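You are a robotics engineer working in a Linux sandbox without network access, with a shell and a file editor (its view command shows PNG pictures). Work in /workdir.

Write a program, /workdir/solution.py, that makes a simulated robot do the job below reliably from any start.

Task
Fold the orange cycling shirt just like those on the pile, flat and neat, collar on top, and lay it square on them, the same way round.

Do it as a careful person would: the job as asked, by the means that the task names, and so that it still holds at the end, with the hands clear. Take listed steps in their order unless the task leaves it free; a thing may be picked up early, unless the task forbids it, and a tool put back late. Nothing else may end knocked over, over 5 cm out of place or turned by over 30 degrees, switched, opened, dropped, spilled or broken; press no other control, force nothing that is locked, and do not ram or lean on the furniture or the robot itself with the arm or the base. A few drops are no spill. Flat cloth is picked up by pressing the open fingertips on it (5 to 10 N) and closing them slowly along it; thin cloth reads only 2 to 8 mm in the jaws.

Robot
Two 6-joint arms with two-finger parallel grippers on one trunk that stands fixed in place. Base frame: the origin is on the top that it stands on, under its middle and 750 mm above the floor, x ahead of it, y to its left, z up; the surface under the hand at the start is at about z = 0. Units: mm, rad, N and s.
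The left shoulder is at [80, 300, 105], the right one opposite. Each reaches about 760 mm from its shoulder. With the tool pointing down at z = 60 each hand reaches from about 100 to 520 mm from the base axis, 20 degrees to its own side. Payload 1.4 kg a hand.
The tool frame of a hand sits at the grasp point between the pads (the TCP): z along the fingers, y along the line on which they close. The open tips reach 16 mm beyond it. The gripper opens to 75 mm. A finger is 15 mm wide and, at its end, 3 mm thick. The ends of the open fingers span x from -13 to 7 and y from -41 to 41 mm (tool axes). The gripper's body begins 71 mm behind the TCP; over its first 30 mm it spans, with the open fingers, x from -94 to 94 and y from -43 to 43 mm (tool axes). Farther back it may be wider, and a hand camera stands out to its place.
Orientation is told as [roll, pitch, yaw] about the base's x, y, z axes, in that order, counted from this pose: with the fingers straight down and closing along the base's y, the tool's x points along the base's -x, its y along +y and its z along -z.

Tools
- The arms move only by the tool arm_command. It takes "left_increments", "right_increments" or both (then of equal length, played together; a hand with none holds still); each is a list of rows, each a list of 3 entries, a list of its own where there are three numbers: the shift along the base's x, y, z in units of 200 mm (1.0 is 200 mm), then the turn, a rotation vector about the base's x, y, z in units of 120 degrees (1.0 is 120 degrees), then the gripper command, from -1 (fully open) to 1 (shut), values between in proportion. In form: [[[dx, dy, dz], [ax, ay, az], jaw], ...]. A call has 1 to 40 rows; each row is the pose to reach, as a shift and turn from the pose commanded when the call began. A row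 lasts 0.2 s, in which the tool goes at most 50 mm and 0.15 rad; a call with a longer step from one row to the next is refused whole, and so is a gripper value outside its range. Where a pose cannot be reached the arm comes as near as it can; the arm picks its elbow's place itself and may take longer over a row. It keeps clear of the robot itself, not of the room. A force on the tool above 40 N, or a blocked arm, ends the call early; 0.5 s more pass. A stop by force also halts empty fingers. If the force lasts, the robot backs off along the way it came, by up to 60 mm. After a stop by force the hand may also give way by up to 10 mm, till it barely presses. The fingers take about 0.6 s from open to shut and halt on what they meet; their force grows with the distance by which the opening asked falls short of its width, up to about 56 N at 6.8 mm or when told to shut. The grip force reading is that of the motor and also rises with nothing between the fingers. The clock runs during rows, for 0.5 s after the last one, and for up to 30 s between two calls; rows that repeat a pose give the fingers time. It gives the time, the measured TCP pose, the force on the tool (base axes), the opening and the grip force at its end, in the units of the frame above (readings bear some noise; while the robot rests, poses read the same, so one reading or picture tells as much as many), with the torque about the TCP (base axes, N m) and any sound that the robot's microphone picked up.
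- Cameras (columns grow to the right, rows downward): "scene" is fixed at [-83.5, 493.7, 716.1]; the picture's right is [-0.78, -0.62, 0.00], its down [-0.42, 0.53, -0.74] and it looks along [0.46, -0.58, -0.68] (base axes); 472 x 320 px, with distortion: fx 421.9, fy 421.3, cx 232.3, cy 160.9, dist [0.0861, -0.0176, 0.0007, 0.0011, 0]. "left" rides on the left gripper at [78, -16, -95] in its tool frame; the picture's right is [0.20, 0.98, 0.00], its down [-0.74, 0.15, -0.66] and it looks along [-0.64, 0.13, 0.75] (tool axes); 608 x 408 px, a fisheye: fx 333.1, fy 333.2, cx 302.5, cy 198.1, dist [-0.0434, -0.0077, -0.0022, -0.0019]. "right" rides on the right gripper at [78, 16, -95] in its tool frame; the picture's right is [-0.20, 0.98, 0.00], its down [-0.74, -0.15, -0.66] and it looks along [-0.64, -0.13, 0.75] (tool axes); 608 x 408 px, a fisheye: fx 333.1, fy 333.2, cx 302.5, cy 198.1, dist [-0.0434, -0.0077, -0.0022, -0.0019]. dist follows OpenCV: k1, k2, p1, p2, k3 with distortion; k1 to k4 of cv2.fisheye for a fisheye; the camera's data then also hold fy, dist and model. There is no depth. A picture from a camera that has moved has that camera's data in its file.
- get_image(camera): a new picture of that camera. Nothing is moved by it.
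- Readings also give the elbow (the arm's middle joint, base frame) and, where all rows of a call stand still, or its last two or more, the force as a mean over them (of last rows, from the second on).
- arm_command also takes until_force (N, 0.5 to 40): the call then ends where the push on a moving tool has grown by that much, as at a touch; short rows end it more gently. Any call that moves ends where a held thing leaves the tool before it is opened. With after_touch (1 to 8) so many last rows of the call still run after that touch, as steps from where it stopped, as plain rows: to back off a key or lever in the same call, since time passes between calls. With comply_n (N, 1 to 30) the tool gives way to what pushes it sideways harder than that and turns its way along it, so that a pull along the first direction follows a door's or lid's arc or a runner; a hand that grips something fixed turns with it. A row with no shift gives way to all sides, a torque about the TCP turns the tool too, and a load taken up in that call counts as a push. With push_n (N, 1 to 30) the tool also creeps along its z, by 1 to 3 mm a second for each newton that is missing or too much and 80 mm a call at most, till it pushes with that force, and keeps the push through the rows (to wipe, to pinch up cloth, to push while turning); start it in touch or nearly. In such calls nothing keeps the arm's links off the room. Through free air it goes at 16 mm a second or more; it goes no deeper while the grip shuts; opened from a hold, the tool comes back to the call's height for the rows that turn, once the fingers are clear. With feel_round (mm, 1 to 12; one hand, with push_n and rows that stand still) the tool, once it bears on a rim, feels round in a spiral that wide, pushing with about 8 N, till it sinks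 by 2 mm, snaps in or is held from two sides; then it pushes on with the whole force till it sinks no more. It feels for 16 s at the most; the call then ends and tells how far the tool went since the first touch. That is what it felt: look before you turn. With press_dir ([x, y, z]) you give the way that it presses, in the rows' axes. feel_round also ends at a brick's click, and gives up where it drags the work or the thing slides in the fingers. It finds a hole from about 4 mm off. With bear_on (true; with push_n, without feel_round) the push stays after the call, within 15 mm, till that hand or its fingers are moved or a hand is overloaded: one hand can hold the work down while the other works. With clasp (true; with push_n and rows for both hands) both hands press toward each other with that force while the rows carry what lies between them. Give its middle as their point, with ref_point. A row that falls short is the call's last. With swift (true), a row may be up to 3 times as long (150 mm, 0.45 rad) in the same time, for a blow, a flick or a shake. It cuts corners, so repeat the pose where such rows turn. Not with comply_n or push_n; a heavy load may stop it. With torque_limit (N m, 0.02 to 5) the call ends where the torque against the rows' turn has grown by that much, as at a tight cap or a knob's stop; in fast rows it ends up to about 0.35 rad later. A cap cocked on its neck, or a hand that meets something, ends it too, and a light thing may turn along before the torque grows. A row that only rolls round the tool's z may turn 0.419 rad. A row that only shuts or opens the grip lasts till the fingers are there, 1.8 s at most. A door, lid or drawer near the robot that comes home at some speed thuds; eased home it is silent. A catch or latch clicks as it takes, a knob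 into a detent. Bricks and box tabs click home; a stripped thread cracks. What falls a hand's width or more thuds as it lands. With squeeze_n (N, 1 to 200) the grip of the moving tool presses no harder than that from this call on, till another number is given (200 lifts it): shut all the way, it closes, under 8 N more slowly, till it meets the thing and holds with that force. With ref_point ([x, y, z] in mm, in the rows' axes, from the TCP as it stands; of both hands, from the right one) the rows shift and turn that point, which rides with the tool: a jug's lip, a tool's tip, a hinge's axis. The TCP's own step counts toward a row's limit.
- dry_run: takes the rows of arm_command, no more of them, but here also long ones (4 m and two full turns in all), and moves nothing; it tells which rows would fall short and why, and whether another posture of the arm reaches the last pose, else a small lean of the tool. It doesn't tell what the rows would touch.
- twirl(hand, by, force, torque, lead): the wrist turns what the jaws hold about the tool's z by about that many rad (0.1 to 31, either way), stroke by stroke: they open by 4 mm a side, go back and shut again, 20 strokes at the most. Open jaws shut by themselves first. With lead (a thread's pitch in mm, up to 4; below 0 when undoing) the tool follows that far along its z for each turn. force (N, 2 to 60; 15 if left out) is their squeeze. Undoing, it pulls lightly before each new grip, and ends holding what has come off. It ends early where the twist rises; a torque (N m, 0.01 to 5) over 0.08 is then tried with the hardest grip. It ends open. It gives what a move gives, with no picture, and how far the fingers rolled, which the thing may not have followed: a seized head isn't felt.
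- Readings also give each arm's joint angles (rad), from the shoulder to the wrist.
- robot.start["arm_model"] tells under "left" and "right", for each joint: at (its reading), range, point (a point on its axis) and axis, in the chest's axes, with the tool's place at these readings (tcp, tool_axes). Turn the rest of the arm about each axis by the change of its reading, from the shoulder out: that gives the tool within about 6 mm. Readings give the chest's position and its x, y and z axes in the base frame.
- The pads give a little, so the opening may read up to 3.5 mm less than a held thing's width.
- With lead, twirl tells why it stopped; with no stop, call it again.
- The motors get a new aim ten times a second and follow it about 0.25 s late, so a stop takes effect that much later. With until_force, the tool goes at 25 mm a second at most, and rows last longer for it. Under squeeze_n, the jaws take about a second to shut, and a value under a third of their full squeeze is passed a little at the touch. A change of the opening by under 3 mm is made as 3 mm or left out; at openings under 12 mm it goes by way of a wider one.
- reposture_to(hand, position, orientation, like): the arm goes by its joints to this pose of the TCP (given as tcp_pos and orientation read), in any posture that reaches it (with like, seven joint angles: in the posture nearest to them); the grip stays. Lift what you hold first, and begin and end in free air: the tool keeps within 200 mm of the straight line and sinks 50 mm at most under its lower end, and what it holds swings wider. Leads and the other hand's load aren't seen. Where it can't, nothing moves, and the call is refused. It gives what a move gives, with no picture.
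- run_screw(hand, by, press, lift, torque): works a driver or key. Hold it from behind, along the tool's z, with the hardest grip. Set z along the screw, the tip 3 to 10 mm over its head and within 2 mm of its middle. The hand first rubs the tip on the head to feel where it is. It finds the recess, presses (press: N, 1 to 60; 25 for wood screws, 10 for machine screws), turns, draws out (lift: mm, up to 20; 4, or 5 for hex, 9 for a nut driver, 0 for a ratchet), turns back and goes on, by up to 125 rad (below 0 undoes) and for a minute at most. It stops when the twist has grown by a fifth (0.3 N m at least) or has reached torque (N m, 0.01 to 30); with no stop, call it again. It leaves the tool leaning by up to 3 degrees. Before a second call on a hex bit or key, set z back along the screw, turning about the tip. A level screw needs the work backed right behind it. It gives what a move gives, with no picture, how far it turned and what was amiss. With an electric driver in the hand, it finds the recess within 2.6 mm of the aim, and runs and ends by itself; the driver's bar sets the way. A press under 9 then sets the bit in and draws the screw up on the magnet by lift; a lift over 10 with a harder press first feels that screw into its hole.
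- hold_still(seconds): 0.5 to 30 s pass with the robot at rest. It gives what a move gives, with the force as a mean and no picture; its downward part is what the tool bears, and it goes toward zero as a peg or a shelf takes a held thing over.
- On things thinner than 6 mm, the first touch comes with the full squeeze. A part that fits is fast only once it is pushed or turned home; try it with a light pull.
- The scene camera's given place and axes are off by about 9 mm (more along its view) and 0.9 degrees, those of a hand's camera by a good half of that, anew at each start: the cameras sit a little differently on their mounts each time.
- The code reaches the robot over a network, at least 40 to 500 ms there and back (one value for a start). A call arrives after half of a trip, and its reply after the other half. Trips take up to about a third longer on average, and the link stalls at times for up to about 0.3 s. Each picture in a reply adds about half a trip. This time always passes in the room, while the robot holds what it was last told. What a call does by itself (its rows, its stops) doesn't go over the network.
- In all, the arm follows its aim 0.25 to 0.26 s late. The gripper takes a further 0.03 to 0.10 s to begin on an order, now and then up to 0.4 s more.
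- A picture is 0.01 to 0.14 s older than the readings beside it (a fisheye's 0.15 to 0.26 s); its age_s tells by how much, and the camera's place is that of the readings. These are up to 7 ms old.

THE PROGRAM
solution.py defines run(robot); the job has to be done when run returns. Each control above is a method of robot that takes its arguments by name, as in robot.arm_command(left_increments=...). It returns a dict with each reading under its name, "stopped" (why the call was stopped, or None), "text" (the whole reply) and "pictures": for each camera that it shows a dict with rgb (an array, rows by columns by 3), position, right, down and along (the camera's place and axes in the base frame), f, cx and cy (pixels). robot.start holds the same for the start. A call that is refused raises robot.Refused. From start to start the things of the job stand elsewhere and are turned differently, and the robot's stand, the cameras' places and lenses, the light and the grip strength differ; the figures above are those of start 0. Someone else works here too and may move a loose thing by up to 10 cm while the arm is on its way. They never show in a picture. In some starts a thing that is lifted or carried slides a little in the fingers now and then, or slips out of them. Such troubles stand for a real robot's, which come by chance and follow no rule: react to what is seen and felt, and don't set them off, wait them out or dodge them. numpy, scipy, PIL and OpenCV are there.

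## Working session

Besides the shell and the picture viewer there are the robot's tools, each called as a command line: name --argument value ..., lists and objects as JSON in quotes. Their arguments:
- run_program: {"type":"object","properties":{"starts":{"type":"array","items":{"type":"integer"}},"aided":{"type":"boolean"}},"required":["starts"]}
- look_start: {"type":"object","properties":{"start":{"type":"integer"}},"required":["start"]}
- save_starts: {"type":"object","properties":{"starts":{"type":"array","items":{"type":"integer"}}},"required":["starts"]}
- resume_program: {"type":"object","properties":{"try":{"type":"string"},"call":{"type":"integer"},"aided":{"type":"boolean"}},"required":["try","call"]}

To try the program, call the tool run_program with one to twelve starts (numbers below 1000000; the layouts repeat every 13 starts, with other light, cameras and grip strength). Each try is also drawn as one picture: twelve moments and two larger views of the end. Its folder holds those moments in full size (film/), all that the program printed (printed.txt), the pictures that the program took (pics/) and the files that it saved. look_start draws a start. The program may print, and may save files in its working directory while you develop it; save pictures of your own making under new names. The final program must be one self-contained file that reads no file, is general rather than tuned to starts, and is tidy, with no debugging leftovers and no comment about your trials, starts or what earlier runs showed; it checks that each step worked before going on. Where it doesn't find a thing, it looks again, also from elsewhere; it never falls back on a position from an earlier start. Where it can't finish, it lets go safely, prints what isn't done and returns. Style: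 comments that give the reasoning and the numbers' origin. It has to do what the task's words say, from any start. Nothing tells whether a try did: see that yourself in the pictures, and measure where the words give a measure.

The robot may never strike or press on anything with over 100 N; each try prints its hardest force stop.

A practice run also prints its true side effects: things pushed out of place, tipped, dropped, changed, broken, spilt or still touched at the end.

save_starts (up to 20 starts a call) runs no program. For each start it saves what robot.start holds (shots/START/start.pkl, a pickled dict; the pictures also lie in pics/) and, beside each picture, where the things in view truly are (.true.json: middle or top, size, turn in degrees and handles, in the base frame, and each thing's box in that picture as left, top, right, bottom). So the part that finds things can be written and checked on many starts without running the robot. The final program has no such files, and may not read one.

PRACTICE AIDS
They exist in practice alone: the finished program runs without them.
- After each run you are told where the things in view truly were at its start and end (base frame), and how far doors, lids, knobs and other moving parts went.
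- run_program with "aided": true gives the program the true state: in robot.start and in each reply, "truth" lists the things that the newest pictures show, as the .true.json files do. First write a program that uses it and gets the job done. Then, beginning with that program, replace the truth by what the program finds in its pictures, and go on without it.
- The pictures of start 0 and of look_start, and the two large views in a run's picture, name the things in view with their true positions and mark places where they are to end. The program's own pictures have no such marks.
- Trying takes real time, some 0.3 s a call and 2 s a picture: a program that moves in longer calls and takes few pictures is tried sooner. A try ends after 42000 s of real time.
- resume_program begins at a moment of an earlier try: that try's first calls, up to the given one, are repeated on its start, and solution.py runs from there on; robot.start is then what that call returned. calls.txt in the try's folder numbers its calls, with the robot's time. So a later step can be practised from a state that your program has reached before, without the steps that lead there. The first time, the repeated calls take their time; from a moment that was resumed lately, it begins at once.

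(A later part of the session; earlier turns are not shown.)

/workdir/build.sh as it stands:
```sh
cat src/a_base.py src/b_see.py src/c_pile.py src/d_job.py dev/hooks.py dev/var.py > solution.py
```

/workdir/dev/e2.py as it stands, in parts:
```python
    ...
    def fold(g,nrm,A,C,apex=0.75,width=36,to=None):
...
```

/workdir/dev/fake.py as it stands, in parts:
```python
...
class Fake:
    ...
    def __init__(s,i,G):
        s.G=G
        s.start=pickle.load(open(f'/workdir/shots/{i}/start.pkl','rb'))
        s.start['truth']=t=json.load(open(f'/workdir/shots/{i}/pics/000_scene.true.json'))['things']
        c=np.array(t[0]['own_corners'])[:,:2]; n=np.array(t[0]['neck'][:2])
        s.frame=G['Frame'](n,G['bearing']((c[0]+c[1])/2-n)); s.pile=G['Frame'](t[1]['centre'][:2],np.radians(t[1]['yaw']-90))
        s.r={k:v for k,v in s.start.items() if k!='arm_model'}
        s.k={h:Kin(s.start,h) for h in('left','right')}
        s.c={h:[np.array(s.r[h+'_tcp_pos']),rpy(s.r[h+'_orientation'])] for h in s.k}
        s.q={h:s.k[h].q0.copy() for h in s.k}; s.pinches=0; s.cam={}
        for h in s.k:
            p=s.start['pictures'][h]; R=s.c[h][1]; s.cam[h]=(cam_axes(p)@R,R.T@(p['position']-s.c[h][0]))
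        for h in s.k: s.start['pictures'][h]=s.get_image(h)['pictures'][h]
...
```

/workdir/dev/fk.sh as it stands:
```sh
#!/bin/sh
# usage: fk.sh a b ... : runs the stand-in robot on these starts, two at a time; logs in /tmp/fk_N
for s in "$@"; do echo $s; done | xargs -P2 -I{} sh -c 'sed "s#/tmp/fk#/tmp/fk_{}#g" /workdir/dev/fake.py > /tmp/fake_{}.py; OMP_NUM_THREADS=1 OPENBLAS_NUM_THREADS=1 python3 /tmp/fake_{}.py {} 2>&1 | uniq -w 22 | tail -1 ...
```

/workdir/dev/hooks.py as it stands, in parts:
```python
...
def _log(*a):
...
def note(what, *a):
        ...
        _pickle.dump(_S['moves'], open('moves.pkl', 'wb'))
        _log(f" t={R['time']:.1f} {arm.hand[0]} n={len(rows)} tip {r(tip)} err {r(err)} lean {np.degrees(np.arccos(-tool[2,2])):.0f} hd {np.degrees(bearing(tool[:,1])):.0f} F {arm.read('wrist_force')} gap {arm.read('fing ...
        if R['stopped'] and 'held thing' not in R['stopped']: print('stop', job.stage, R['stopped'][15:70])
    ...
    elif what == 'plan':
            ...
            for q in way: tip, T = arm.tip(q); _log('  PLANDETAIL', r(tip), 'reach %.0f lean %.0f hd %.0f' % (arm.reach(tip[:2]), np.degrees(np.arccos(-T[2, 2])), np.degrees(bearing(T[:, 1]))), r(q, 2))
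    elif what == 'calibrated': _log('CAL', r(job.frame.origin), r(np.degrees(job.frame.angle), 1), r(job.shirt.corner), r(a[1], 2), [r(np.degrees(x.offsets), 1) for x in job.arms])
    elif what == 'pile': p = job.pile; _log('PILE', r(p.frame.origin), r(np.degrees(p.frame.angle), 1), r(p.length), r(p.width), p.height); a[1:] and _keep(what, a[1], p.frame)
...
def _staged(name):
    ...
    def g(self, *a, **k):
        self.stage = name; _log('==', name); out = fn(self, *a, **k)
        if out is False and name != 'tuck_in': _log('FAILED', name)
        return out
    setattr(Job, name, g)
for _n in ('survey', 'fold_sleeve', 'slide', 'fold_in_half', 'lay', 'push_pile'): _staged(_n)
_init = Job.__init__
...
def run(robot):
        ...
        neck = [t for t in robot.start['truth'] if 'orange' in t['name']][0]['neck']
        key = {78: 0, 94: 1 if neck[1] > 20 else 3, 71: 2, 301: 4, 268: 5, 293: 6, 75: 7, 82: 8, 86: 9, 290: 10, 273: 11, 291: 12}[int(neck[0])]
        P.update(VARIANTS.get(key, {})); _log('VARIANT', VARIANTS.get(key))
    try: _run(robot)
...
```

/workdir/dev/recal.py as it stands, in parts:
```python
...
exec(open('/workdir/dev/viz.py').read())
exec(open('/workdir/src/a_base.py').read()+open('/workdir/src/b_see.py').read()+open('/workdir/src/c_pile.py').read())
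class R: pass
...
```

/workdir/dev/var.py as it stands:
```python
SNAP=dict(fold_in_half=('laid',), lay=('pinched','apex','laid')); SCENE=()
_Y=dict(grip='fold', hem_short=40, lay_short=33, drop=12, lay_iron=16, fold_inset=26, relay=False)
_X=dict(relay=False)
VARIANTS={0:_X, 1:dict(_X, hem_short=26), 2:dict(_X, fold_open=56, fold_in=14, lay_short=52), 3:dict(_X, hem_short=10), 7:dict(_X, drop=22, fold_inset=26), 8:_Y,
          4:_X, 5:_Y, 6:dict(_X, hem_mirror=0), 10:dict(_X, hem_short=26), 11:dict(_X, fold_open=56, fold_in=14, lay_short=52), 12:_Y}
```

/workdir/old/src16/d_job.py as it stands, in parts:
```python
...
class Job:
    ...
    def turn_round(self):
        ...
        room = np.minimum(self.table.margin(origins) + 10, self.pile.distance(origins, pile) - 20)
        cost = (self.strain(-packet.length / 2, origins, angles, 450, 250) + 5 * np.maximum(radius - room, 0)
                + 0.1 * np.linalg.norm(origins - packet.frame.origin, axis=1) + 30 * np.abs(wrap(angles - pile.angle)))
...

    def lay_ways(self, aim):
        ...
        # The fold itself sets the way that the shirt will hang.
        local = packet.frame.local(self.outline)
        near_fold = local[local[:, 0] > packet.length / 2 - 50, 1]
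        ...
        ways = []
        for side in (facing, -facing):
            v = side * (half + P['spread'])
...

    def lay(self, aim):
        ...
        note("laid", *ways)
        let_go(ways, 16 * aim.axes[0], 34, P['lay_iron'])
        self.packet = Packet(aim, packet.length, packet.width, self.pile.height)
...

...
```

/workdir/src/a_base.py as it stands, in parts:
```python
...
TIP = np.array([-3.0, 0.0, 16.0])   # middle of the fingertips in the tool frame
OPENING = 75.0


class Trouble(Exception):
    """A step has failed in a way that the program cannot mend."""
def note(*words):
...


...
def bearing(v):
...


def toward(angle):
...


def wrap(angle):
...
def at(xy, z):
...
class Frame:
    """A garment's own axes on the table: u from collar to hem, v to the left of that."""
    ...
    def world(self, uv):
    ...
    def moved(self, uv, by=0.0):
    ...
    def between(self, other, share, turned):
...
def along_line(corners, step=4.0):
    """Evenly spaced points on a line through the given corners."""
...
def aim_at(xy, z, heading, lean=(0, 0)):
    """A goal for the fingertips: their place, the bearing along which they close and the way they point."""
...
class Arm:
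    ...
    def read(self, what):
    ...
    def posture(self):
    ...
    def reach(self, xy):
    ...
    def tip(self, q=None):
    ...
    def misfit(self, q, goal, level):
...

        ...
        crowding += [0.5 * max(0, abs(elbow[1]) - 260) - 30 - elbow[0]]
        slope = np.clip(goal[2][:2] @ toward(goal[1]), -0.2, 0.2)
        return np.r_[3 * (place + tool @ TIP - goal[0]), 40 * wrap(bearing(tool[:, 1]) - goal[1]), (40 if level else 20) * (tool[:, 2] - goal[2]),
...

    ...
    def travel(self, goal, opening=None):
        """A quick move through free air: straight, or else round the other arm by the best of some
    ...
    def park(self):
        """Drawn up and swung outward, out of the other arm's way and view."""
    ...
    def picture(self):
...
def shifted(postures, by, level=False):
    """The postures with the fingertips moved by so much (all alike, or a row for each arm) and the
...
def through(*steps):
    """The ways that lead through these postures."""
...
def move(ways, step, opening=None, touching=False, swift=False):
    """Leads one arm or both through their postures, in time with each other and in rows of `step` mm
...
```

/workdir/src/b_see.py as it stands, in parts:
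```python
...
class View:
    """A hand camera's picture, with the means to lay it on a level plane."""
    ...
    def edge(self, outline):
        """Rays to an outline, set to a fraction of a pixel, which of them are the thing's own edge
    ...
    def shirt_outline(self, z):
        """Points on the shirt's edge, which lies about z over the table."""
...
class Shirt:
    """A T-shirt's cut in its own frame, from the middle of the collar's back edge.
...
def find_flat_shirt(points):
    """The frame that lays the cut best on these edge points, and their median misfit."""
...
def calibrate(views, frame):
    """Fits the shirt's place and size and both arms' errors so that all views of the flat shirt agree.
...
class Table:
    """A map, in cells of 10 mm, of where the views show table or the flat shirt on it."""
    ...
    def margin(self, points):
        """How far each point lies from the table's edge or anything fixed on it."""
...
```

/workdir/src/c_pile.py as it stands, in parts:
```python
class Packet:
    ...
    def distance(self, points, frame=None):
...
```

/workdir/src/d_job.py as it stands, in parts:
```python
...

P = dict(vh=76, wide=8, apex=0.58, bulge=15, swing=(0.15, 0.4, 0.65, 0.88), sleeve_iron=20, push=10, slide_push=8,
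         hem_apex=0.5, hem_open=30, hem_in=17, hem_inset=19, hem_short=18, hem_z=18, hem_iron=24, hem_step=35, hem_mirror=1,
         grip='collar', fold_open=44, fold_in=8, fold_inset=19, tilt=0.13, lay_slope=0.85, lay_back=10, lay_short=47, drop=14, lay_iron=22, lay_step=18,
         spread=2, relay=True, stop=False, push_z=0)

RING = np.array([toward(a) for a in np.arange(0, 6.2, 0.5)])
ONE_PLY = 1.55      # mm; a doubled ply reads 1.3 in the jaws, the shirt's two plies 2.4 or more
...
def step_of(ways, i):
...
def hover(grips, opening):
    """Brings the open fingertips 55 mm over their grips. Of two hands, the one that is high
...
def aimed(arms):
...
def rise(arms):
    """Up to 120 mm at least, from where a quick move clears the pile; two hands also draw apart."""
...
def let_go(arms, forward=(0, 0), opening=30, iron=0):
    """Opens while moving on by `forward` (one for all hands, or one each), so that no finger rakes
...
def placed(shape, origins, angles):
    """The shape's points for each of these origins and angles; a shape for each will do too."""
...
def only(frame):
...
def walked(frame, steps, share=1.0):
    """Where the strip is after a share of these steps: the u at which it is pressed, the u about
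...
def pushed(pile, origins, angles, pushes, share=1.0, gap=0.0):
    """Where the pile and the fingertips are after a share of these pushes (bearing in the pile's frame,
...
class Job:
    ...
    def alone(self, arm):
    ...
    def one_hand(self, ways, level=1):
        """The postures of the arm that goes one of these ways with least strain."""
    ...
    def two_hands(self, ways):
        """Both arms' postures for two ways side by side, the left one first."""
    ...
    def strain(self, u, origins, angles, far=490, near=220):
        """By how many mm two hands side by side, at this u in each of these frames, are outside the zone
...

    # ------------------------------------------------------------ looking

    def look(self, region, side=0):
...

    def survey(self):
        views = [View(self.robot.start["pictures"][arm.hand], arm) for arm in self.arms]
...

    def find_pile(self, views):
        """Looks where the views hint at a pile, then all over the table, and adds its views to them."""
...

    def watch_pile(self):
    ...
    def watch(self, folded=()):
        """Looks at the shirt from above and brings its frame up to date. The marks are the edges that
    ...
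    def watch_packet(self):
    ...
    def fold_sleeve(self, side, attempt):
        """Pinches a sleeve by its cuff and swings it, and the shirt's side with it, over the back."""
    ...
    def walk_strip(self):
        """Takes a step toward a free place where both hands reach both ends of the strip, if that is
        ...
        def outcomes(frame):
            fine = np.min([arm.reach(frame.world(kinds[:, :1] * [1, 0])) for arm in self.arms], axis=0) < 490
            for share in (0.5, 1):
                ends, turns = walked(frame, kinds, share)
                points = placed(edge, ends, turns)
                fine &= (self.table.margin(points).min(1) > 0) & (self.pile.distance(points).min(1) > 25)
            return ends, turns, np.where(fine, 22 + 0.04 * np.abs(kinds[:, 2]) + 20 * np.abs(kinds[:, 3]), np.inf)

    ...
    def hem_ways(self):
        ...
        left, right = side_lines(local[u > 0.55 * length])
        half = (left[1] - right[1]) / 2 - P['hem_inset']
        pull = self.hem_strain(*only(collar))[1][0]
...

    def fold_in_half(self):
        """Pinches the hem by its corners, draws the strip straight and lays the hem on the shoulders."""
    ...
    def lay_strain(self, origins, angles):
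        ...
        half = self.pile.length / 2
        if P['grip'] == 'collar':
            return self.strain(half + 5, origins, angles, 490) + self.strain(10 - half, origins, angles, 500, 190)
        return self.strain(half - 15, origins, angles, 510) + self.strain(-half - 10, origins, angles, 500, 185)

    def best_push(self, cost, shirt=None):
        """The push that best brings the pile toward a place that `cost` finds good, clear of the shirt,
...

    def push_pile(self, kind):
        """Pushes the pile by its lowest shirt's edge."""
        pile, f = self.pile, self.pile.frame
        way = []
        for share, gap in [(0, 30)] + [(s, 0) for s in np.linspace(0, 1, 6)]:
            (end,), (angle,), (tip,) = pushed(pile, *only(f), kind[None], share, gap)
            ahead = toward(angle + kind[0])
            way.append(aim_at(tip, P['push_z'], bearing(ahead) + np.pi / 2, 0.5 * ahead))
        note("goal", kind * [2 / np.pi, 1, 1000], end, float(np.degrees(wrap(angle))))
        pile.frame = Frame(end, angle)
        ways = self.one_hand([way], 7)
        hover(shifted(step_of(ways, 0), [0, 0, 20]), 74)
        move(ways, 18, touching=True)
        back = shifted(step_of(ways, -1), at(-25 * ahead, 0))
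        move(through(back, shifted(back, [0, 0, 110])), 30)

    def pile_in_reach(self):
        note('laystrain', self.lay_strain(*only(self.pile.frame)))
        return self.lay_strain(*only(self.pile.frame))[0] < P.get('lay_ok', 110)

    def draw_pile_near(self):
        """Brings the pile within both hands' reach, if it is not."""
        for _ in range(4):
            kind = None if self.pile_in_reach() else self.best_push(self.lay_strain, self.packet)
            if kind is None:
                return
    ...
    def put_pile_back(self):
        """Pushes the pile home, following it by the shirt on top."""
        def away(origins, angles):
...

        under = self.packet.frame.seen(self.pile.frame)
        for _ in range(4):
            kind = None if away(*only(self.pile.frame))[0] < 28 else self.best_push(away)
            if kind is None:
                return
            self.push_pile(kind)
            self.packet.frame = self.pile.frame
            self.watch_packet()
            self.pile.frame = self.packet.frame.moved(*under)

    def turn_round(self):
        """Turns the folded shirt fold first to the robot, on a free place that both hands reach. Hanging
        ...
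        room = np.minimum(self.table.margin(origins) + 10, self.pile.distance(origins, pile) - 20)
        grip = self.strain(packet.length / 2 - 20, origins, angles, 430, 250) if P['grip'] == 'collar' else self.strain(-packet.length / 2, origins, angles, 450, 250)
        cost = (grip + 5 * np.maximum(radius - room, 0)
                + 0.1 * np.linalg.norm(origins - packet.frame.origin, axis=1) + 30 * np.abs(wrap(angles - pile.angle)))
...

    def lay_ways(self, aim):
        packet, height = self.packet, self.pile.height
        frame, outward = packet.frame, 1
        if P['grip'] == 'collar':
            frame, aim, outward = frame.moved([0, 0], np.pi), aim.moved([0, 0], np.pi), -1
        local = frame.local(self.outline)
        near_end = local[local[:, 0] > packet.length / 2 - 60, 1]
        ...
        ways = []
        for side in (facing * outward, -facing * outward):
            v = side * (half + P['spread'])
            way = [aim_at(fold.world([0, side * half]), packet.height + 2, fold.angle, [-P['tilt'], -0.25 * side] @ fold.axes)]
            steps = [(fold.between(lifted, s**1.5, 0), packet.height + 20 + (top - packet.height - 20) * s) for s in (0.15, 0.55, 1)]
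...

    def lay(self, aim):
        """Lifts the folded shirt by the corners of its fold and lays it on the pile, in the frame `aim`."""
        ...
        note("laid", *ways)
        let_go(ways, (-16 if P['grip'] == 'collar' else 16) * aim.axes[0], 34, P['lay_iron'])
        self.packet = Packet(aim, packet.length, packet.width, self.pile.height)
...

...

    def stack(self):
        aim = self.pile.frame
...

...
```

```bash
cd /workdir; cp -r src old/src17; python3 - <<'E'
import re
p='src/d_job.py'; s=open(p).read()
def rep(a,b,n=1):
    global s
    assert s.count(a)>=1,(a[:60],s.count(a))
    if n==1: assert s.count(a)==1,(a[:60],s.count(a))
    s=s.replace(a,b)
i=s.index("P = dict("); j=s.index("RING = ")
s=s[:i]+'''P = dict(vh=76, wide=8, apex=0.58, bulge=15, swing=(0.15, 0.4, 0.65, 0.88), sleeve_iron=20, push=10, slide_push=8,
         hem_apex=0.5, hem_open=30, hem_in=17, hem_inset=19, hem_short=36, hem_z=18, hem_iron=24, hem_step=35, hem_mirror=1,
         fold_open=44, fold_in=8, fold_inset=26, tilt=0.13, lay_slope=0.85, lay_back=10, lay_short=33, drop=12, lay_iron=16, lay_step=18,
         spread=2, aim_u=-7, push_z=7, pat_u=-30, pat_open=50, pat_z=8, pat_in=8)

'''+s[j:]
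# survey
i=s.index("    def survey(self):"); j=s.index("    def find_pile(self, views):")
s=s[:i]+'''    def find_shirt(self, hint):
        """A view of the flat shirt and its rough frame, from over the hint or else from elsewhere."""
        for middle in [hint] + [(350, y) for y in (0, -280, 280)]:
            view = self.look(middle + 250 * RING)
            points = view.shirt_outline(2.5)
            if len(points) > 200:
                frame, misfit = find_flat_shirt(points)
                note("found", len(points), float(misfit))
                if misfit < 25:
                    return view, frame
        raise Trouble("the orange shirt was not found")

    def survey(self):
        """Measures the flat shirt, and by it the arms' errors, then the pile and the table."""
        views = [View(self.robot.start["pictures"][arm.hand], arm) for arm in self.arms]
        seen = np.vstack([view.shirt_outline(2.5) for view in views])
        hint = np.clip(np.median(seen, axis=0), [330, -260], [430, 260]) if len(seen) else np.array([350.0, 0])
        for _ in range(3):
            view, frame = self.find_shirt(hint)
            views.append(view)
            outline = frame.world(along_line(Shirt().outline, 60))
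            for arm in (view.arm, view.arm.other):
                self.alone(arm)
                if arm is not view.arm:
                    views.append(arm.look(outline))
                first = np.sign(arm.posture()[5])
                # One view from low down, with the wrist as it is when it pinches.
                middle = frame.world([200, 0]) - arm.base
                out = np.clip((np.linalg.norm(middle) - 420) / 400, 0, 0.6)
                arm.travel(np.array([-arm.side * bearing(middle), 0.1 + out, 1.5 - out, 1.43, np.pi / 2, 0]))
                views.append(arm.picture())
                views.append(arm.look(outline, -first))
            self.frame, self.shirt, misfit = calibrate(views, frame)
            note("calibrated", self, misfit)
            if misfit < 2:
                break
            # The views disagree, as they do if someone has moved the shirt in between.
            views = []
            for arm in self.arms:
                arm.offsets, arm.mount = np.zeros((2, 6))
        else:
            raise Trouble("the orange shirt does not lie flat and still")
        self.find_pile(views)
        self.table = Table(views, self.pile)
        note("table", self)

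'''+s[j:]
# walk
rep('''            for share in (0.5, 1):
                ends, turns = walked(frame, kinds, share)
                points = placed(edge, ends, turns)
                fine &= (self.table.margin(points).min(1) > 0) & (self.pile.distance(points).min(1) > 25)
            return ends, turns, np.where(fine, 22 + 0.04''','''            for share in (0.35, 0.7, 1):
                ends, turns = walked(frame, kinds, share)
                points = placed(edge, ends, turns)
                fine &= (self.table.margin(points).min(1) > 0) & (self.pile.distance(points).min(1) > 25)
                fine &= self.post_distance(points).min(1) > 55
            return ends, turns, np.where(fine, 28 + 0.04''')
rep('''    # ------------------------------------------------------------ looking
''','''    def post_distance(self, points):
        """Distance from the mast or the nearer arm's base, which are all about 35 mm in radius."""
        return np.min([np.hypot(*points.T).T] + [arm.reach(points) for arm in self.arms], axis=0)

    # ------------------------------------------------------------ looking
''')
rep("half = (left[1] - right[1]) / 2 - P['hem_inset']","half = max((left[1] - right[1]) / 2 - P['hem_inset'], 62)")
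rep('''        if P['grip'] == 'collar':
            return self.strain(half + 5, origins, angles, 490) + self.strain(10 - half, origins, angles, 500, 190)
''','')
i=s.index("    def push_pile(self, kind):"); j=s.index("    def pile_in_reach(self):")
s=s[:i]+'''    def push_pile(self, kind):
        """Pushes the pile by its lowest shirt's edge. Joint friction puts the fingertips up to 10 mm
        too high or low, by the way they go, so their height is set right after every 120 mm."""
        pile, start = self.pile, only(self.pile.frame)
        way, frames = [], []
        for share, gap in [(0, 30)] + [(s, 0) for s in np.linspace(0, 1, 2 * int(np.ceil(kind[1] / 120)) + 1)]:
            (end,), (angle,), (tip,) = pushed(pile, *start, kind[None], share, gap)
            ahead = toward(angle + kind[0])
            way.append(aim_at(tip, P['push_z'], bearing(ahead) + np.pi / 2, 0.4 * ahead))
            frames.append(Frame(end, angle))
        note("goal", kind * [2 / np.pi, 1, 1000], end, float(np.degrees(wrap(angle))))
        pile.frame = frames[-1]
        ways = self.one_hand([way], len(way))
        (arm, postures), = ways.items()
        hover(shifted(step_of(ways, 0), [0, 0, 20]), 74)
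        lift = 0
        for i in range(1, len(way), 2):
            pile.frame = frames[i]
            if move(through(*(shifted({arm: q}, [0, 0, lift], True) for q in postures[i - 1:i + 1])), 20, touching=True):
                break
            lift = np.clip(lift + P['push_z'] - arm.tip()[0][2], -8, 8)
        back = shifted(aimed(ways), at(-25 * ahead, 5))
        move(through(back, shifted(back, [0, 0, 110])), 30)

'''+s[j:]
rep("        grip = self.strain(packet.length / 2 - 20, origins, angles, 430, 250) if P['grip'] == 'collar' else self.strain(-packet.length / 2, origins, angles, 450, 250)\n        cost = (grip + 5","        cost = (self.strain(-packet.length / 2, origins, angles, 450, 250) + 5")
rep('''        frame, outward = packet.frame, 1
        if P['grip'] == 'collar':
            frame, aim, outward = frame.moved([0, 0], np.pi), aim.moved([0, 0], np.pi), -1
        local = frame.local''','''        local = packet.frame.local''')
rep('''        if P['grip'] == 'collar':
            corners[:, 0] = corners[:, 0].mean()
        corners = frame.world(corners)''','''        corners = packet.frame.world(corners)''')
rep("for side in (facing * outward, -facing * outward):","for side in (facing, -facing):")
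rep("packet.height + 2, fold.angle, [-P['tilt']","packet.height - 1 + P['fold_open'] / 2 * P['tilt'], fold.angle, [-P['tilt']")
rep("(-16 if P['grip'] == 'collar' else 16) * aim.axes[0]","16 * aim.axes[0]")
i=s.index("    def stack(self):")
s=s[:i]+'''    def pat_sides(self):
        """Hanging, the two halves shift sideways on each other. Both hands pat them flush with the pile."""
        pile, f = self.pile, self.pile.frame
        ways = self.two_hands([[aim_at(f.world([P['pat_u'], arm.side * (pile.width / 2 + 10 + gap)]), pile.height - P['pat_z'], f.angle)
                                for gap in (34, -P['pat_in'])] for arm in self.arms])
        apart = step_of(ways, 0)
        hover(apart, P['pat_open'])
        move(through(apart), 25)
        # The hands are set right in height before they close in.
        lifts = [[0, 0, np.clip(arm.tip(q)[0][2] - arm.tip()[0][2], -8, 8)] for arm, q in apart.items()]
        move(through(shifted(step_of(ways, 1), lifts, True)), 10, touching=True)
        note("laid", *ways)
        move(through(shifted(apart, lifts), shifted(apart, [0, 0, 90])), 25)

    def stack(self):
        for _ in range(4):
            self.watch_pile()
            self.watch_packet()
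            if self.lay(self.pile.frame.moved([P['aim_u'], 0])):
                break
        else:
            raise Trouble("the folded shirt could not be lifted")
        self.watch_packet()
        if self.misfit() < 35:
            self.pat_sides()
            self.watch_packet()
            self.misfit()

    def fold_sides(self):
        folded = []
        for side in (1, -1):
            for attempt in range(4):
                self.fold_sleeve(side, attempt)
                self.watch(folded + [side])
                if (side * self.frame.local(self.outline)[:, 1]).max() < self.pile.width / 2 + 50:
                    break
                self.watch(folded)
            else:
                raise Trouble("a sleeve could not be folded in")
            folded.append(side)

    def fold_hem(self):
        for _ in range(4):
            if not self.walk_strip():
                break
            self.watch((1, -1))
        for _ in range(4):
            if self.fold_in_half():
                break
            self.watch((1, -1))
        else:
            raise Trouble("the hem could not be pinched")
        self.watch_packet()
        if self.packet.length > self.pile.length + 60 or self.packet.width > self.pile.width + 60:
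            raise Trouble("the half fold did not come out")

    def run(self):
        self.survey()
        self.fold_sides()
        self.fold_hem()
        self.watch_pile()
        self.home = self.pile.frame
        self.turn_round()
        self.draw_pile_near()
        self.stack()

    def tidy_up(self):
        rise([arm for arm in self.arms])
        if self.home:
            self.put_pile_back()
        for arm in self.arms:
            arm.park()


def run(robot):
    job = Job(robot)
    for step in (job.run, job.tidy_up):
        try:
            step()
        except Trouble as trouble:
            print("Not done:", trouble)
'''
rep("        rise([arm for arm in self.arms])\n","")
open(p,'w').write(s)
p='src/a_base.py'; s=open(p).read()
rep("slope = np.clip(goal[2][:2] @ toward(goal[1]), -0.2, 0.2)","slope = np.clip(goal[2][:2] @ toward(goal[1]), -SLOPE[0], SLOPE[0])")
rep("OPENING = 75.0\n","OPENING = 75.0\nSLOPE = [0.2]\n")
open(p,'w').write(s)
E
grep -n "shifted(" src/d_job.py | grep True | wc -l
```

```text
9
```

```bash
cd /workdir; python3 - <<'E'
p='src/d_job.py'; s=open(p).read()
def rep(a,b,n=1):
    global s
    assert s.count(a)==1,(a[:60],s.count(a))
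    s=s.replace(a,b)
rep('''        for _ in range(4):
            kind = None if self.pile_in_reach() else self.best_push(self.lay_strain, self.packet)
            if kind is None:
                return
            self.push_pile(kind)
            self.watch_pile()
''','''        for _ in range(5):
            self.watch_pile()
            kind = None if self.pile_in_reach() else self.best_push(self.lay_strain, self.packet)
            if kind is None:
                return
            self.home = self.home or self.pile.frame
            self.push_pile(kind)
        raise Trouble("the pile could not be brought within reach")
''')
rep('''        under = self.packet.frame.seen(self.pile.frame)
        for _ in range(4):
            kind = None if away(*only(self.pile.frame))[0] < 28 else self.best_push(away)
            if kind is None:
                return
            self.push_pile(kind)
            self.packet.frame = self.pile.frame
            self.watch_packet()
            self.pile.frame = self.packet.frame.moved(*under)
''','''        stacked, under = self.packet.height > 0, self.packet.frame.seen(self.pile.frame)
        for _ in range(5):
            kind = None if away(*only(self.pile.frame))[0] < 24 else self.best_push(away, None if stacked else self.packet)
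            if kind is None:
                break
            self.push_pile(kind)
            if stacked:
                self.packet.frame = self.pile.frame
                self.watch_packet()
                self.pile.frame = self.packet.frame.moved(*under)
            else:
                self.watch_pile()
        note("home", *self.home.seen(self.pile.frame))
        if away(*only(self.pile.frame))[0] > 70:
            raise Trouble("the pile is not back in its place")
''')
rep('''        for _ in range(4):
            self.watch_pile()
            self.watch_packet()
            if self.lay(self.pile.frame.moved([P['aim_u'], 0])):
                break
        else:''','''        for _ in range(4):
            self.watch_packet()
            if self.lay(self.pile.frame.moved([P['aim_u'], 0])):
                break
            self.watch_pile()
        else:''')
rep('''        self.home = self.pile.frame
        self.turn_round()''','''        self.turn_round()''')
rep('''        if self.home:
            self.put_pile_back()
''','''        for arm in self.arms:
            if arm.tip()[0][2] < 90:
                let_go([arm])
        if self.home:
            self.put_pile_back()
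''')
rep('''        except Trouble as trouble:
            print("Not done:", trouble)''','''        except Exception as trouble:
            note("trouble")
            print("Not done:", trouble)''')
open(p,'w').write(s)
p='dev/hooks.py'; s=open(p).read()
rep("    elif what == 'calibrated':","    elif what == 'trouble': _log(_tb.format_exc())\n    elif what == 'calibrated':")
rep("'lay', 'push_pile')","'lay', 'push_pile', 'pat_sides')")
rep("if out is False and name != 'tuck_in'","if out is False")
rep("_log('VARIANT', VARIANTS.get(key))","SLOPE[0] = max(0.2, P['tilt'] + 0.05); _log('VARIANT', VARIANTS.get(key))")
rep("""        key = {78: 0, 94: 1 if neck[1] > 20 else 3, 71: 2, 301: 4, 268: 5, 293: 6, 75: 7, 82: 8, 86: 9, 290: 10, 273: 11, 291: 12}[int(neck[0])]
""","""        key = int(np.argmin(np.linalg.norm(np.array(NECKS) - neck[:2], axis=1)))
""")
open(p,'w').write(s)
import json
necks=[json.load(open(f'shots/{i}/pics/000_scene.true.json'))['things'][0]['neck'][:2] for i in range(13)]
open('dev/var.py','w').write(f'''NECKS={necks}
SNAP=dict(lay=('pinched',), pat_sides=('laid',)); SCENE=()
_a=dict(); _b=dict(tilt=0.45); _c=dict(vh=64, wide=9); _d=dict(_b, **_c)
VARIANTS={{4:_a, 1:_a, 11:_a, 5:_b, 2:_b, 7:_b, 6:_c, 0:_c, 12:_c, 10:_d, 3:_d, 9:_d, 8:_a}}
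''')
print(necks)
E
sh build.sh; time sh dev/fk.sh 11 0 4 5 6 10
```

```text
[[78.0, 8.0], [94.0, 34.0], [71.0, 1.0], [94.0, 2.0], [301.0, -393.0], [268.0, -405.0], [293.0, -365.0], [75.0, -7.0], [82.0, -34.0], [86.0, 65.0], [290.0, -404.0], [273.0, -378.0], [291.0, -401.0]]
start 0 sim 219 cpu 34.4 l1.9 l21.7 STEPS 24.8 24.8 STRIP [77.98  8.47] -7.51 [4.1508e+02 9.0000e-02] -0.0 81.32 70 [17, 0] lr19.2 TRAILED [107, 76] 183 [ 0.3   0.17  0.   -0.04  0.7  -0.64 -0.62] LAYSTRAIN [469.75] GOAL [ 400. -160.] 180.0 33.52 r0.0 LAYSTRAIN [470.69] STEPS 470.69 25.4 GOAL [  3. 360.   2.] [302.58  98.83] 14.23 l15.4 LAYSTRAIN [0.] lr32.5 lr6.5 STEPS 416.92 26.02 GOAL [  1. 360.  -2.] [342.36 448.93] -27.08 l14.6
start 11 sim 212 cpu 38.5 r0.0 r0.0 STEPS 341.39 132.81 GOAL [120. 350. -60. -25.] [ 149.54 -265.43] 14.08 r0.0 STEPS 242.68 80.8 GOAL [310.  78.   0.  20.] [ 159.37 -289.55] 34.04 r0.0 STEPS 44.39 44.39 STRIP [ 158.38 -288.76] 34.09 [4.147e+02 1.700e-01] 0.0 81.41 80 [0, -60] lr20.5 TRAILED [136, 66] 202 [ 1.27  1.85 -0.    0.11  0.67 -0.12 -0.18] LAYSTRAIN [9.65] GOAL [ 380. -110.] 210.0 15.6 r0.0 LAYSTRAIN [9.94] lr14.2 lr30.2
start 4 sim 216 cpu 37.2 r0.0 r2.3 STEPS 294.03 119.11 GOAL [310.  78.   0.  15.] [ 312.45 -401.78] 65.83 r0.0 STEPS 212.37 74.05 GOAL [120. 350. -20. -35.] [ 141.65 -276.05] 30.59 r0.0 STEPS 32.05 32.05 STRIP [ 138.86 -276.3 ] 30.62 [ 4.1494e+02 -5.0000e-02] -0.0 81.37 90 [0, -45] lr12.0 TRAILED [135, 72] 207 [-1.6   1.82 -0.    0.59  0.33 -0.43 -0.12] LAYSTRAIN [42.9] GOAL [ 380. -120.] 205.0 18.27 r0.0 LAYSTRAIN [41.44] lr14.3 lr31.5
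start 5 sim 214 cpu 41.1 r0.0 r0.0 STEPS 287.13 119.48 GOAL [120. 350. -40. -30.] [ 140.78 -263.49] 16.2 r0.0 STEPS 201.99 67.76 GOAL [310.  78.   0.  15.] [ 148.21 -281.36] 30.95 r0.0 STEPS 34.14 34.14 STRIP [ 146.75 -280.15] 31.16 [4.1511e+02 1.9000e-01] 0.0 81.33 80 [0, -52] lr16.0 TRAILED [136, 70] 206 [ 1.02  2.31  0.    0.58  0.48 -0.36  0.37] LAYSTRAIN [35.74] GOAL [ 410. -110.] 205.0 26.87 r0.0 LAYSTRAIN [35.31] lr15.2 lr13.4
start 6 sim 220 cpu 35.9 r0.0 r21.0 STEPS 534.25 144.61 GOAL [ 120.  350. -100.  -30.] [ 152.94 -269.38] 7.2 r0.0 STEPS 355.25 95.69 GOAL [310.  78.   0.  25.] [ 163.01 -301.2 ] 32.17 r0.0 STEPS 56.17 56.17 STRIP [ 161.08 -301.52] 32.25 [415.12  -0.  ] -0.0 81.29 80 [0, -60] lr23.2 TRAILED [135, 64] 199 [ 2.73  2.12 -0.   -1.88  1.27 -2.97 -0.69] LAYSTRAIN [31.59] GOAL [ 410. -110.] 205.0 26.08 r0.0 LAYSTRAIN [31.48] lr14.6 lr16.4
start 10 sim 211 cpu 35.4 r0.0 r5.4 STEPS 448.69 128.51 GOAL [120. 350. -80. -30.] [ 144.05 -264.67] 8.58 r0.0 STEPS 314.71 73.6 GOAL [310.  78.   0.  25.] [ 155.33 -295.9 ] 33.58 r0.0 STEPS 34.9 34.9 STRIP [ 153.34 -295.23] 33.65 [4.1503e+02 2.6000e-01] 0.0 81.27 80 [0, -54] lr15.7 TRAILED [136, 69] 205 [-1.95  2.01 -0.01  3.2   1.17  2.48  0.43] LAYSTRAIN [60.79] GOAL [ 380. -110.] 210.0 21.71 r0.0 LAYSTRAIN [61.03] lr14.7 lr34.8
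real	1m58.800s
user	3m44.820s
sys	0m1.659s
```

save_starts --starts '[13,14,15,16,17,18,19,20,22,23,24,25]'

```text
shots/13: start.pkl, pics/000_scene.true.json, pics/000_right.true.json, pics/000_left.true.json
shots/14: start.pkl, pics/000_scene.true.json, pics/000_right.true.json, pics/000_left.true.json
shots/15: start.pkl, pics/000_scene.true.json, pics/000_right.true.json, pics/000_left.true.json
shots/16: start.pkl, pics/000_scene.true.json, pics/000_right.true.json, pics/000_left.true.json
shots/17: start.pkl, pics/000_scene.true.json, pics/000_right.true.json, pics/000_left.true.json
shots/18: start.pkl, pics/000_scene.true.json, pics/000_right.true.json, pics/000_left.true.json
shots/19: start.pkl, pics/000_scene.true.json, pics/000_right.true.json, pics/000_left.true.json
shots/20: start.pkl, pics/000_scene.true.json, pics/000_right.true.json, pics/000_left.true.json
shots/22: start.pkl, pics/000_scene.true.json, pics/000_right.true.json, pics/000_left.true.json
shots/23: start.pkl, pics/000_scene.true.json, pics/000_right.true.json, pics/000_left.true.json
shots/24: start.pkl, pics/000_scene.true.json, pics/000_right.true.json, pics/000_left.true.json
shots/25: start.pkl, pics/000_scene.true.json, pics/000_right.true.json, pics/000_left.true.json
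```

```bash
cd /workdir; python3 - <<'E'
import json,numpy as np
for i in [13,14,15,16,17,18,19,20,22,23,24,25]:
    a=json.load(open(f'shots/{i}/pics/000_scene.true.json'))['things']; b=json.load(open(f'shots/{i-13}/pics/000_scene.true.json'))['things']
    print(i,a[0].get('neck'),b[0].get('neck'),a[1].get('centre'),b[1].get('centre'))
E
for s in 11 4 10; do sed -n '/== pat_sides/,$p' /tmp/fk_$s/log.txt | cut -c1-200 | head -24; done
```

```text
13 [78.0, 8.0, 2.0] [78.0, 8.0, 2.0] [341.0, 448.0, 31.0] [341.0, 448.0, 31.0]
14 [94.0, 34.0, 2.0] [94.0, 34.0, 2.0] [287.0, 499.0, 31.0] [287.0, 499.0, 31.0]
15 [71.0, 1.0, 2.0] [71.0, 1.0, 2.0] [323.0, 481.0, 31.0] [323.0, 481.0, 31.0]
16 [94.0, 2.0, 2.0] [94.0, 2.0, 2.0] [295.0, 458.0, 31.0] [295.0, 458.0, 31.0]
17 [301.0, -393.0, 2.0] [301.0, -393.0, 2.0] [285.0, 125.0, 31.0] [285.0, 125.0, 31.0]
18 [268.0, -405.0, 2.0] [268.0, -405.0, 2.0] [271.0, 107.0, 31.0] [271.0, 107.0, 31.0]
19 [293.0, -365.0, 2.0] [293.0, -365.0, 2.0] [270.0, 106.0, 31.0] [270.0, 106.0, 31.0]
20 [75.0, -7.0, 2.0] [75.0, -7.0, 2.0] [282.0, 479.0, 31.0] [282.0, 479.0, 31.0]
22 [86.0, 65.0, 2.0] [86.0, 65.0, 2.0] [333.0, 397.0, 31.0] [333.0, 397.0, 31.0]
23 [290.0, -404.0, 2.0] [290.0, -404.0, 2.0] [266.0, 142.0, 31.0] [266.0, 142.0, 31.0]
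24 [273.0, -378.0, 2.0] [273.0, -378.0, 2.0] [240.0, 99.0, 31.0] [240.0, 99.0, 31.0]
25 [291.0, -401.0, 2.0] [291.0, -401.0, 2.0] [284.0, 119.0, 31.0] [284.0, 119.0, 31.0]
== pat_sides
  PLANDETAIL [132. 183.  34.] [299. -20.  34.] sep 263 gap 37 9 11  10/ -3 cam 0.9  11/ -0 cam-1.0 [ 0.9 -0.1  2.3  1.2  1.5  0.3] [ 0.9  0.4  1.6  1.1  1.4 -1.4]
  PLANDETAIL [159. 151.  34.] [272.  12.  34.] sep 179 gap 35 9 10  -1/ 12 cam 1.0  12/ -4 cam-1.0 [ 1.1 -0.1  2.3  1.   1.8  0.3] [ 1.   0.5  1.5  1.1  1.3 -1.3]
PLAN lr 30.2
 t=194.4 l n=7 tip [136. 177. 139.] err [0. 0. 0.] lean 9 hd 60 F [0. 0. 0.] gap 50.0 q [ 1.  -0.4  2.   1.5  1.7  0.5] sw  
 t=196.8 r n=8 tip [299. -20. 144.] err [ 0.  0. -0.] lean 14 hd -139 F [0. 0. 0.] gap 50.0 q [ 0.9  0.3  1.4  1.4  1.4 -1.4] sw  
 t=198.2 l n=3 tip [132. 183.  89.] err [0. 0. 0.] lean 12 hd 63 F [0. 0. 0.] gap 50.0 q [ 0.8 -0.2  2.1  1.4  1.5  0.4]   
 t=198.2 r n=3 tip [299. -20.  89.] err [ 0.  0. -0.] lean 13 hd -139 F [0. 0. 0.] gap 50.0 q [ 0.9  0.4  1.5  1.3  1.4 -1.4]   
 t=199.6 l n=3 tip [132. 183.  34.] err [ 0.  0. -0.] lean 11 hd 60 F [0. 0. 0.] gap 50.0 q [ 0.9 -0.1  2.3  1.2  1.5  0.3]   
 t=199.6 r n=3 tip [299. -20.  34.] err [ 0.  0. -0.] lean 11 hd -139 F [0. 0. 0.] gap 50.0 q [ 0.9  0.4  1.6  1.1  1.4 -1.4]   
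 t=201.4 l n=5 tip [159. 151.  34.] err [ 0.  0. -0.] lean 12 hd 42 F [0. 0. 0.] gap 50.0 q [ 1.1 -0.2  2.3  1.   1.8  0.3]   
 t=201.4 r n=5 tip [272.  13.  34.] err [ 0.  0. -0.] lean 14 hd -142 F [0. 0. 0.] gap 50.0 q [ 1.   0.5  1.5  1.1  1.3 -1.3]   
 t=204.6 l n=8 tip [134. 180. 122.] err [0. 0. 0.] lean 3 hd 64 F [0. 0. 0.] gap 50.0 q [ 0.9 -0.3  2.1  1.5  1.6  0.5]   
 t=204.6 r n=8 tip [299. -20. 124.] err [ 0.  0. -0.] lean 14 hd -139 F [0. 0. 0.] gap 50.0 q [ 0.9  0.2  1.5  1.2  1.4 -1.4]   
 t=207.0 r n=8 tip [ 351. -362.  219.] err [ 0.  0. -0.] lean 25 hd 78 F [0. 0. 0.] gap 50.0 q [-0.2 -0.1  1.5  1.3  1.6 -0. ] sw  
 t=209.2 l n=7 tip [301.  86. 445.] err [0. 0. 0.] lean 54 hd -180 F [0. 0. 0.] gap 2.5 q [ 0.4 -0.2  1.   1.4  1.3  1.9] sw  
PACKET left [233.  98.] 39.3 225.0 175.0
MISFIT [-6. -6. -7. -7.] [-3.  1.  7.  6.  1. -3.] [-5.83  1.57] 0.0
 t=211.6 l n=6 tip [321. 442. 219.] err [ 0.  0. -0.] lean 25 hd 119 F [0. 0. 0.] gap 2.5 q [-0.5 -0.1  1.5  1.3  1.6  0. ] sw  
real 39
== pat_sides
  PLANDETAIL [174. 205.  34.] [342.   3.  34.] sep 263 gap 37 9 11  16/ -6 cam 0.9  11/ -0 cam-1.0 [0.6 0.  2.2 1.2 1.5 0.1] [ 0.8  0.6  1.4  1.2  1.4 -1.5]
  PLANDETAIL [200. 173.  34.] [315.  36.  34.] sep 179 gap 34 9 9   1/-10 cam 1.0  25/  1 cam-0.9 [ 0.6 -0.1  2.2  1.1  1.4 -0.2] [ 0.8  0.5  1.4  1.1  1.1 -1.5]
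PLAN lr 31.5
 t=198.4 l n=7 tip [177. 201. 140.] err [ 0. -0. -0.] lean 7 hd 74 F [0. 0. 0.] gap 50.0 q [ 0.7 -0.4  2.   1.5  1.7  0.4] sw  
 t=200.8 r n=8 tip [342.   3. 144.] err [ 0. -0.  0.] lean 14 hd -136 F [0. 0. 0.] gap 50.0 q [ 0.8  0.5  1.1  1.4  1.4 -1.5] sw  
 t=202.4 l n=4 tip [174. 205.  89.] err [ 0. -0. -0.] lean 19 hd 61 F [0. 0. 0.] gap 50.0 q [0.6 0.  2.  1.5 1.5 0.1]   
 t=202.4 r n=4 tip [342.   3.  89.] err [ 0. -0.  0.] lean 12 hd -136 F [0. 0. 0.] gap 50.0 q [ 0.8  0.5  1.2  1.4  1.4 -1.5]   
 t=203.8 l n=3 tip [174. 205.  34.] err [ 0. -0. -0.] lean 17 hd 59 F [0. 0. 0.] gap 50.0 q [0.6 0.  2.2 1.2 1.5 0.1]   
 t=203.8 r n=3 tip [342.   3.  34.] err [ 0. -0.  0.] lean 11 hd -136 F [0. 0. 0.] gap 50.0 q [ 0.8  0.6  1.4  1.2  1.4 -1.5]   
 t=205.6 l n=5 tip [200. 173.  34.] err [ 0. -0. -0.] lean 10 hd 43 F [0. 0. 0.] gap 50.0 q [ 0.6 -0.1  2.2  1.1  1.4 -0.2]   
 t=205.6 r n=5 tip [315.  36.  34.] err [ 0. -0.  0.] lean 28 hd -139 F [0. 0. 0.] gap 50.0 q [ 0.8  0.5  1.4  1.1  1.1 -1.5]   
 t=208.8 l n=8 tip [175. 204. 123.] err [ 0. -0. -0.] lean 8 hd 73 F [0. 0. 0.] gap 50.0 q [ 0.7 -0.3  2.   1.5  1.7  0.4]   
 t=208.8 r n=8 tip [342.   3. 124.] err [ 0. -0.  0.] lean 14 hd -136 F [0. 0. 0.] gap 50.0 q [ 0.8  0.4  1.2  1.3  1.4 -1.5]   
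 t=211.2 r n=8 tip [ 351. -362.  219.] err [ 0. -0.  0.] lean 25 hd 78 F [0. 0. 0.] gap 50.0 q [-0.2 -0.1  1.5  1.3  1.6 -0. ] sw  
 t=213.4 l n=7 tip [336. 132. 445.] err [ 0. -0. -0.] lean 54 hd -170 F [0. 0. 0.] gap 2.5 q [ 0.3 -0.2  1.   1.4  1.3  1.9] sw  
PACKET left [273. 119.] 40.1 226.0 175.0
MISFIT [-9. -8. -9. -9.] [-3.  1.  6.  4.  1. -3.] [-8.39  1.21] 0.0
 t=215.8 l n=6 tip [321. 443. 219.] err [ 0. -0. -0.] lean 25 hd 119 F [0. 0. 0.] gap 2.5 q [-0.5 -0.1  1.5  1.3  1.6  0. ] sw  
real 38
== pat_sides
  PLANDETAIL [144. 206.  34.] [343.  35.  34.] sep 263 gap 39 8 14  27/  7 cam 0.9   2/ -1 cam 1.0 [ 0.9  0.2  2.2  1.3  1.6 -0. ] [0.8 0.7 1.2 1.3 1.5 1.6]
  PLANDETAIL [175. 179.  34.] [311.  63.  34.] sep 179 gap 35 9 15   7/ 10 cam 1.0   7/ -2 cam 1.0 [ 0.9 -0.1  2.2  1.1  1.7  0.2] [0.8 0.7 1.2 1.3 1.5 1.6]
PLAN lr 34.8
 t=194.0 l n=8 tip [150. 195. 134.] err [0. 0. 0.] lean 10 hd 63 F [0. 0. 0.] gap 50.0 q [ 0.9 -0.4  2.   1.5  1.7  0.5] sw  
 t=195.8 r n=5 tip [344.  36. 144.] err [0. 0. 0.] lean 9 hd 33 F [0. 0. 0.] gap 50.0 q [0.7 0.5 1.  1.5 1.5 1.7] sw  
 t=197.6 l n=5 tip [144. 204.  87.] err [0. 0. 0.] lean 19 hd 48 F [0. 0. 0.] gap 50.0 q [ 0.9 -0.1  2.1  1.5  1.6  0.1]   
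 t=197.6 r n=5 tip [344.  36.  89.] err [0. 0. 0.] lean 5 hd 33 F [0. 0. 0.] gap 50.0 q [0.7 0.7 1.  1.5 1.5 1.7]   
 t=199.0 l n=3 tip [144. 206.  34.] err [0. 0. 0.] lean 28 hd 38 F [0. 0. 0.] gap 50.0 q [ 0.9  0.2  2.2  1.3  1.6 -0. ]   
 t=199.0 r n=3 tip [343.  35.  34.] err [0. 0. 0.] lean 2 hd 41 F [0. 0. 0.] gap 50.0 q [0.8 0.7 1.2 1.3 1.5 1.6]   
 t=200.8 l n=5 tip [175. 179.  34.] err [0. 0. 0.] lean 12 hd 49 F [0. 0. 0.] gap 50.0 q [ 0.9 -0.1  2.2  1.1  1.7  0.2]   
 t=200.8 r n=5 tip [311.  63.  34.] err [0. 0. 0.] lean 8 hd 47 F [0. 0. 0.] gap 50.0 q [0.8 0.7 1.2 1.3 1.4 1.6]   
 t=204.4 l n=10 tip [147. 201. 119.] err [0. 0. 0.] lean 7 hd 64 F [0. 0. 0.] gap 50.0 q [ 0.9 -0.4  2.1  1.5  1.7  0.4]   
 t=204.4 r n=10 tip [343.  35. 124.] err [0. 0. 0.] lean 7 hd 41 F [0. 0. 0.] gap 50.0 q [0.8 0.5 1.1 1.4 1.5 1.6]   
 t=206.2 r n=5 tip [ 351. -362.  219.] err [0. 0. 0.] lean 25 hd 78 F [0. 0. 0.] gap 50.0 q [-0.2 -0.1  1.5  1.3  1.6 -0. ] sw  
 t=208.6 l n=8 tip [336. 133. 445.] err [0. 0. 0.] lean 54 hd -170 F [0. 0. 0.] gap 2.5 q [ 0.3 -0.2  1.   1.4  1.3  1.9] sw  
PACKET left [257. 141.] 49.4 225.0 175.0
MISFIT [-7. -6. -7. -7.] [-1.  3.  8.  7.  3. -2.] [-6.32  2.63] 0.0
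 t=211.0 l n=6 tip [321. 443. 219.] err [0. 0. 0.] lean 25 hd 119 F [0. 0. 0.] gap 2.5 q [-0.5 -0.1  1.5  1.3  1.6  0. ] sw  
real 36
```

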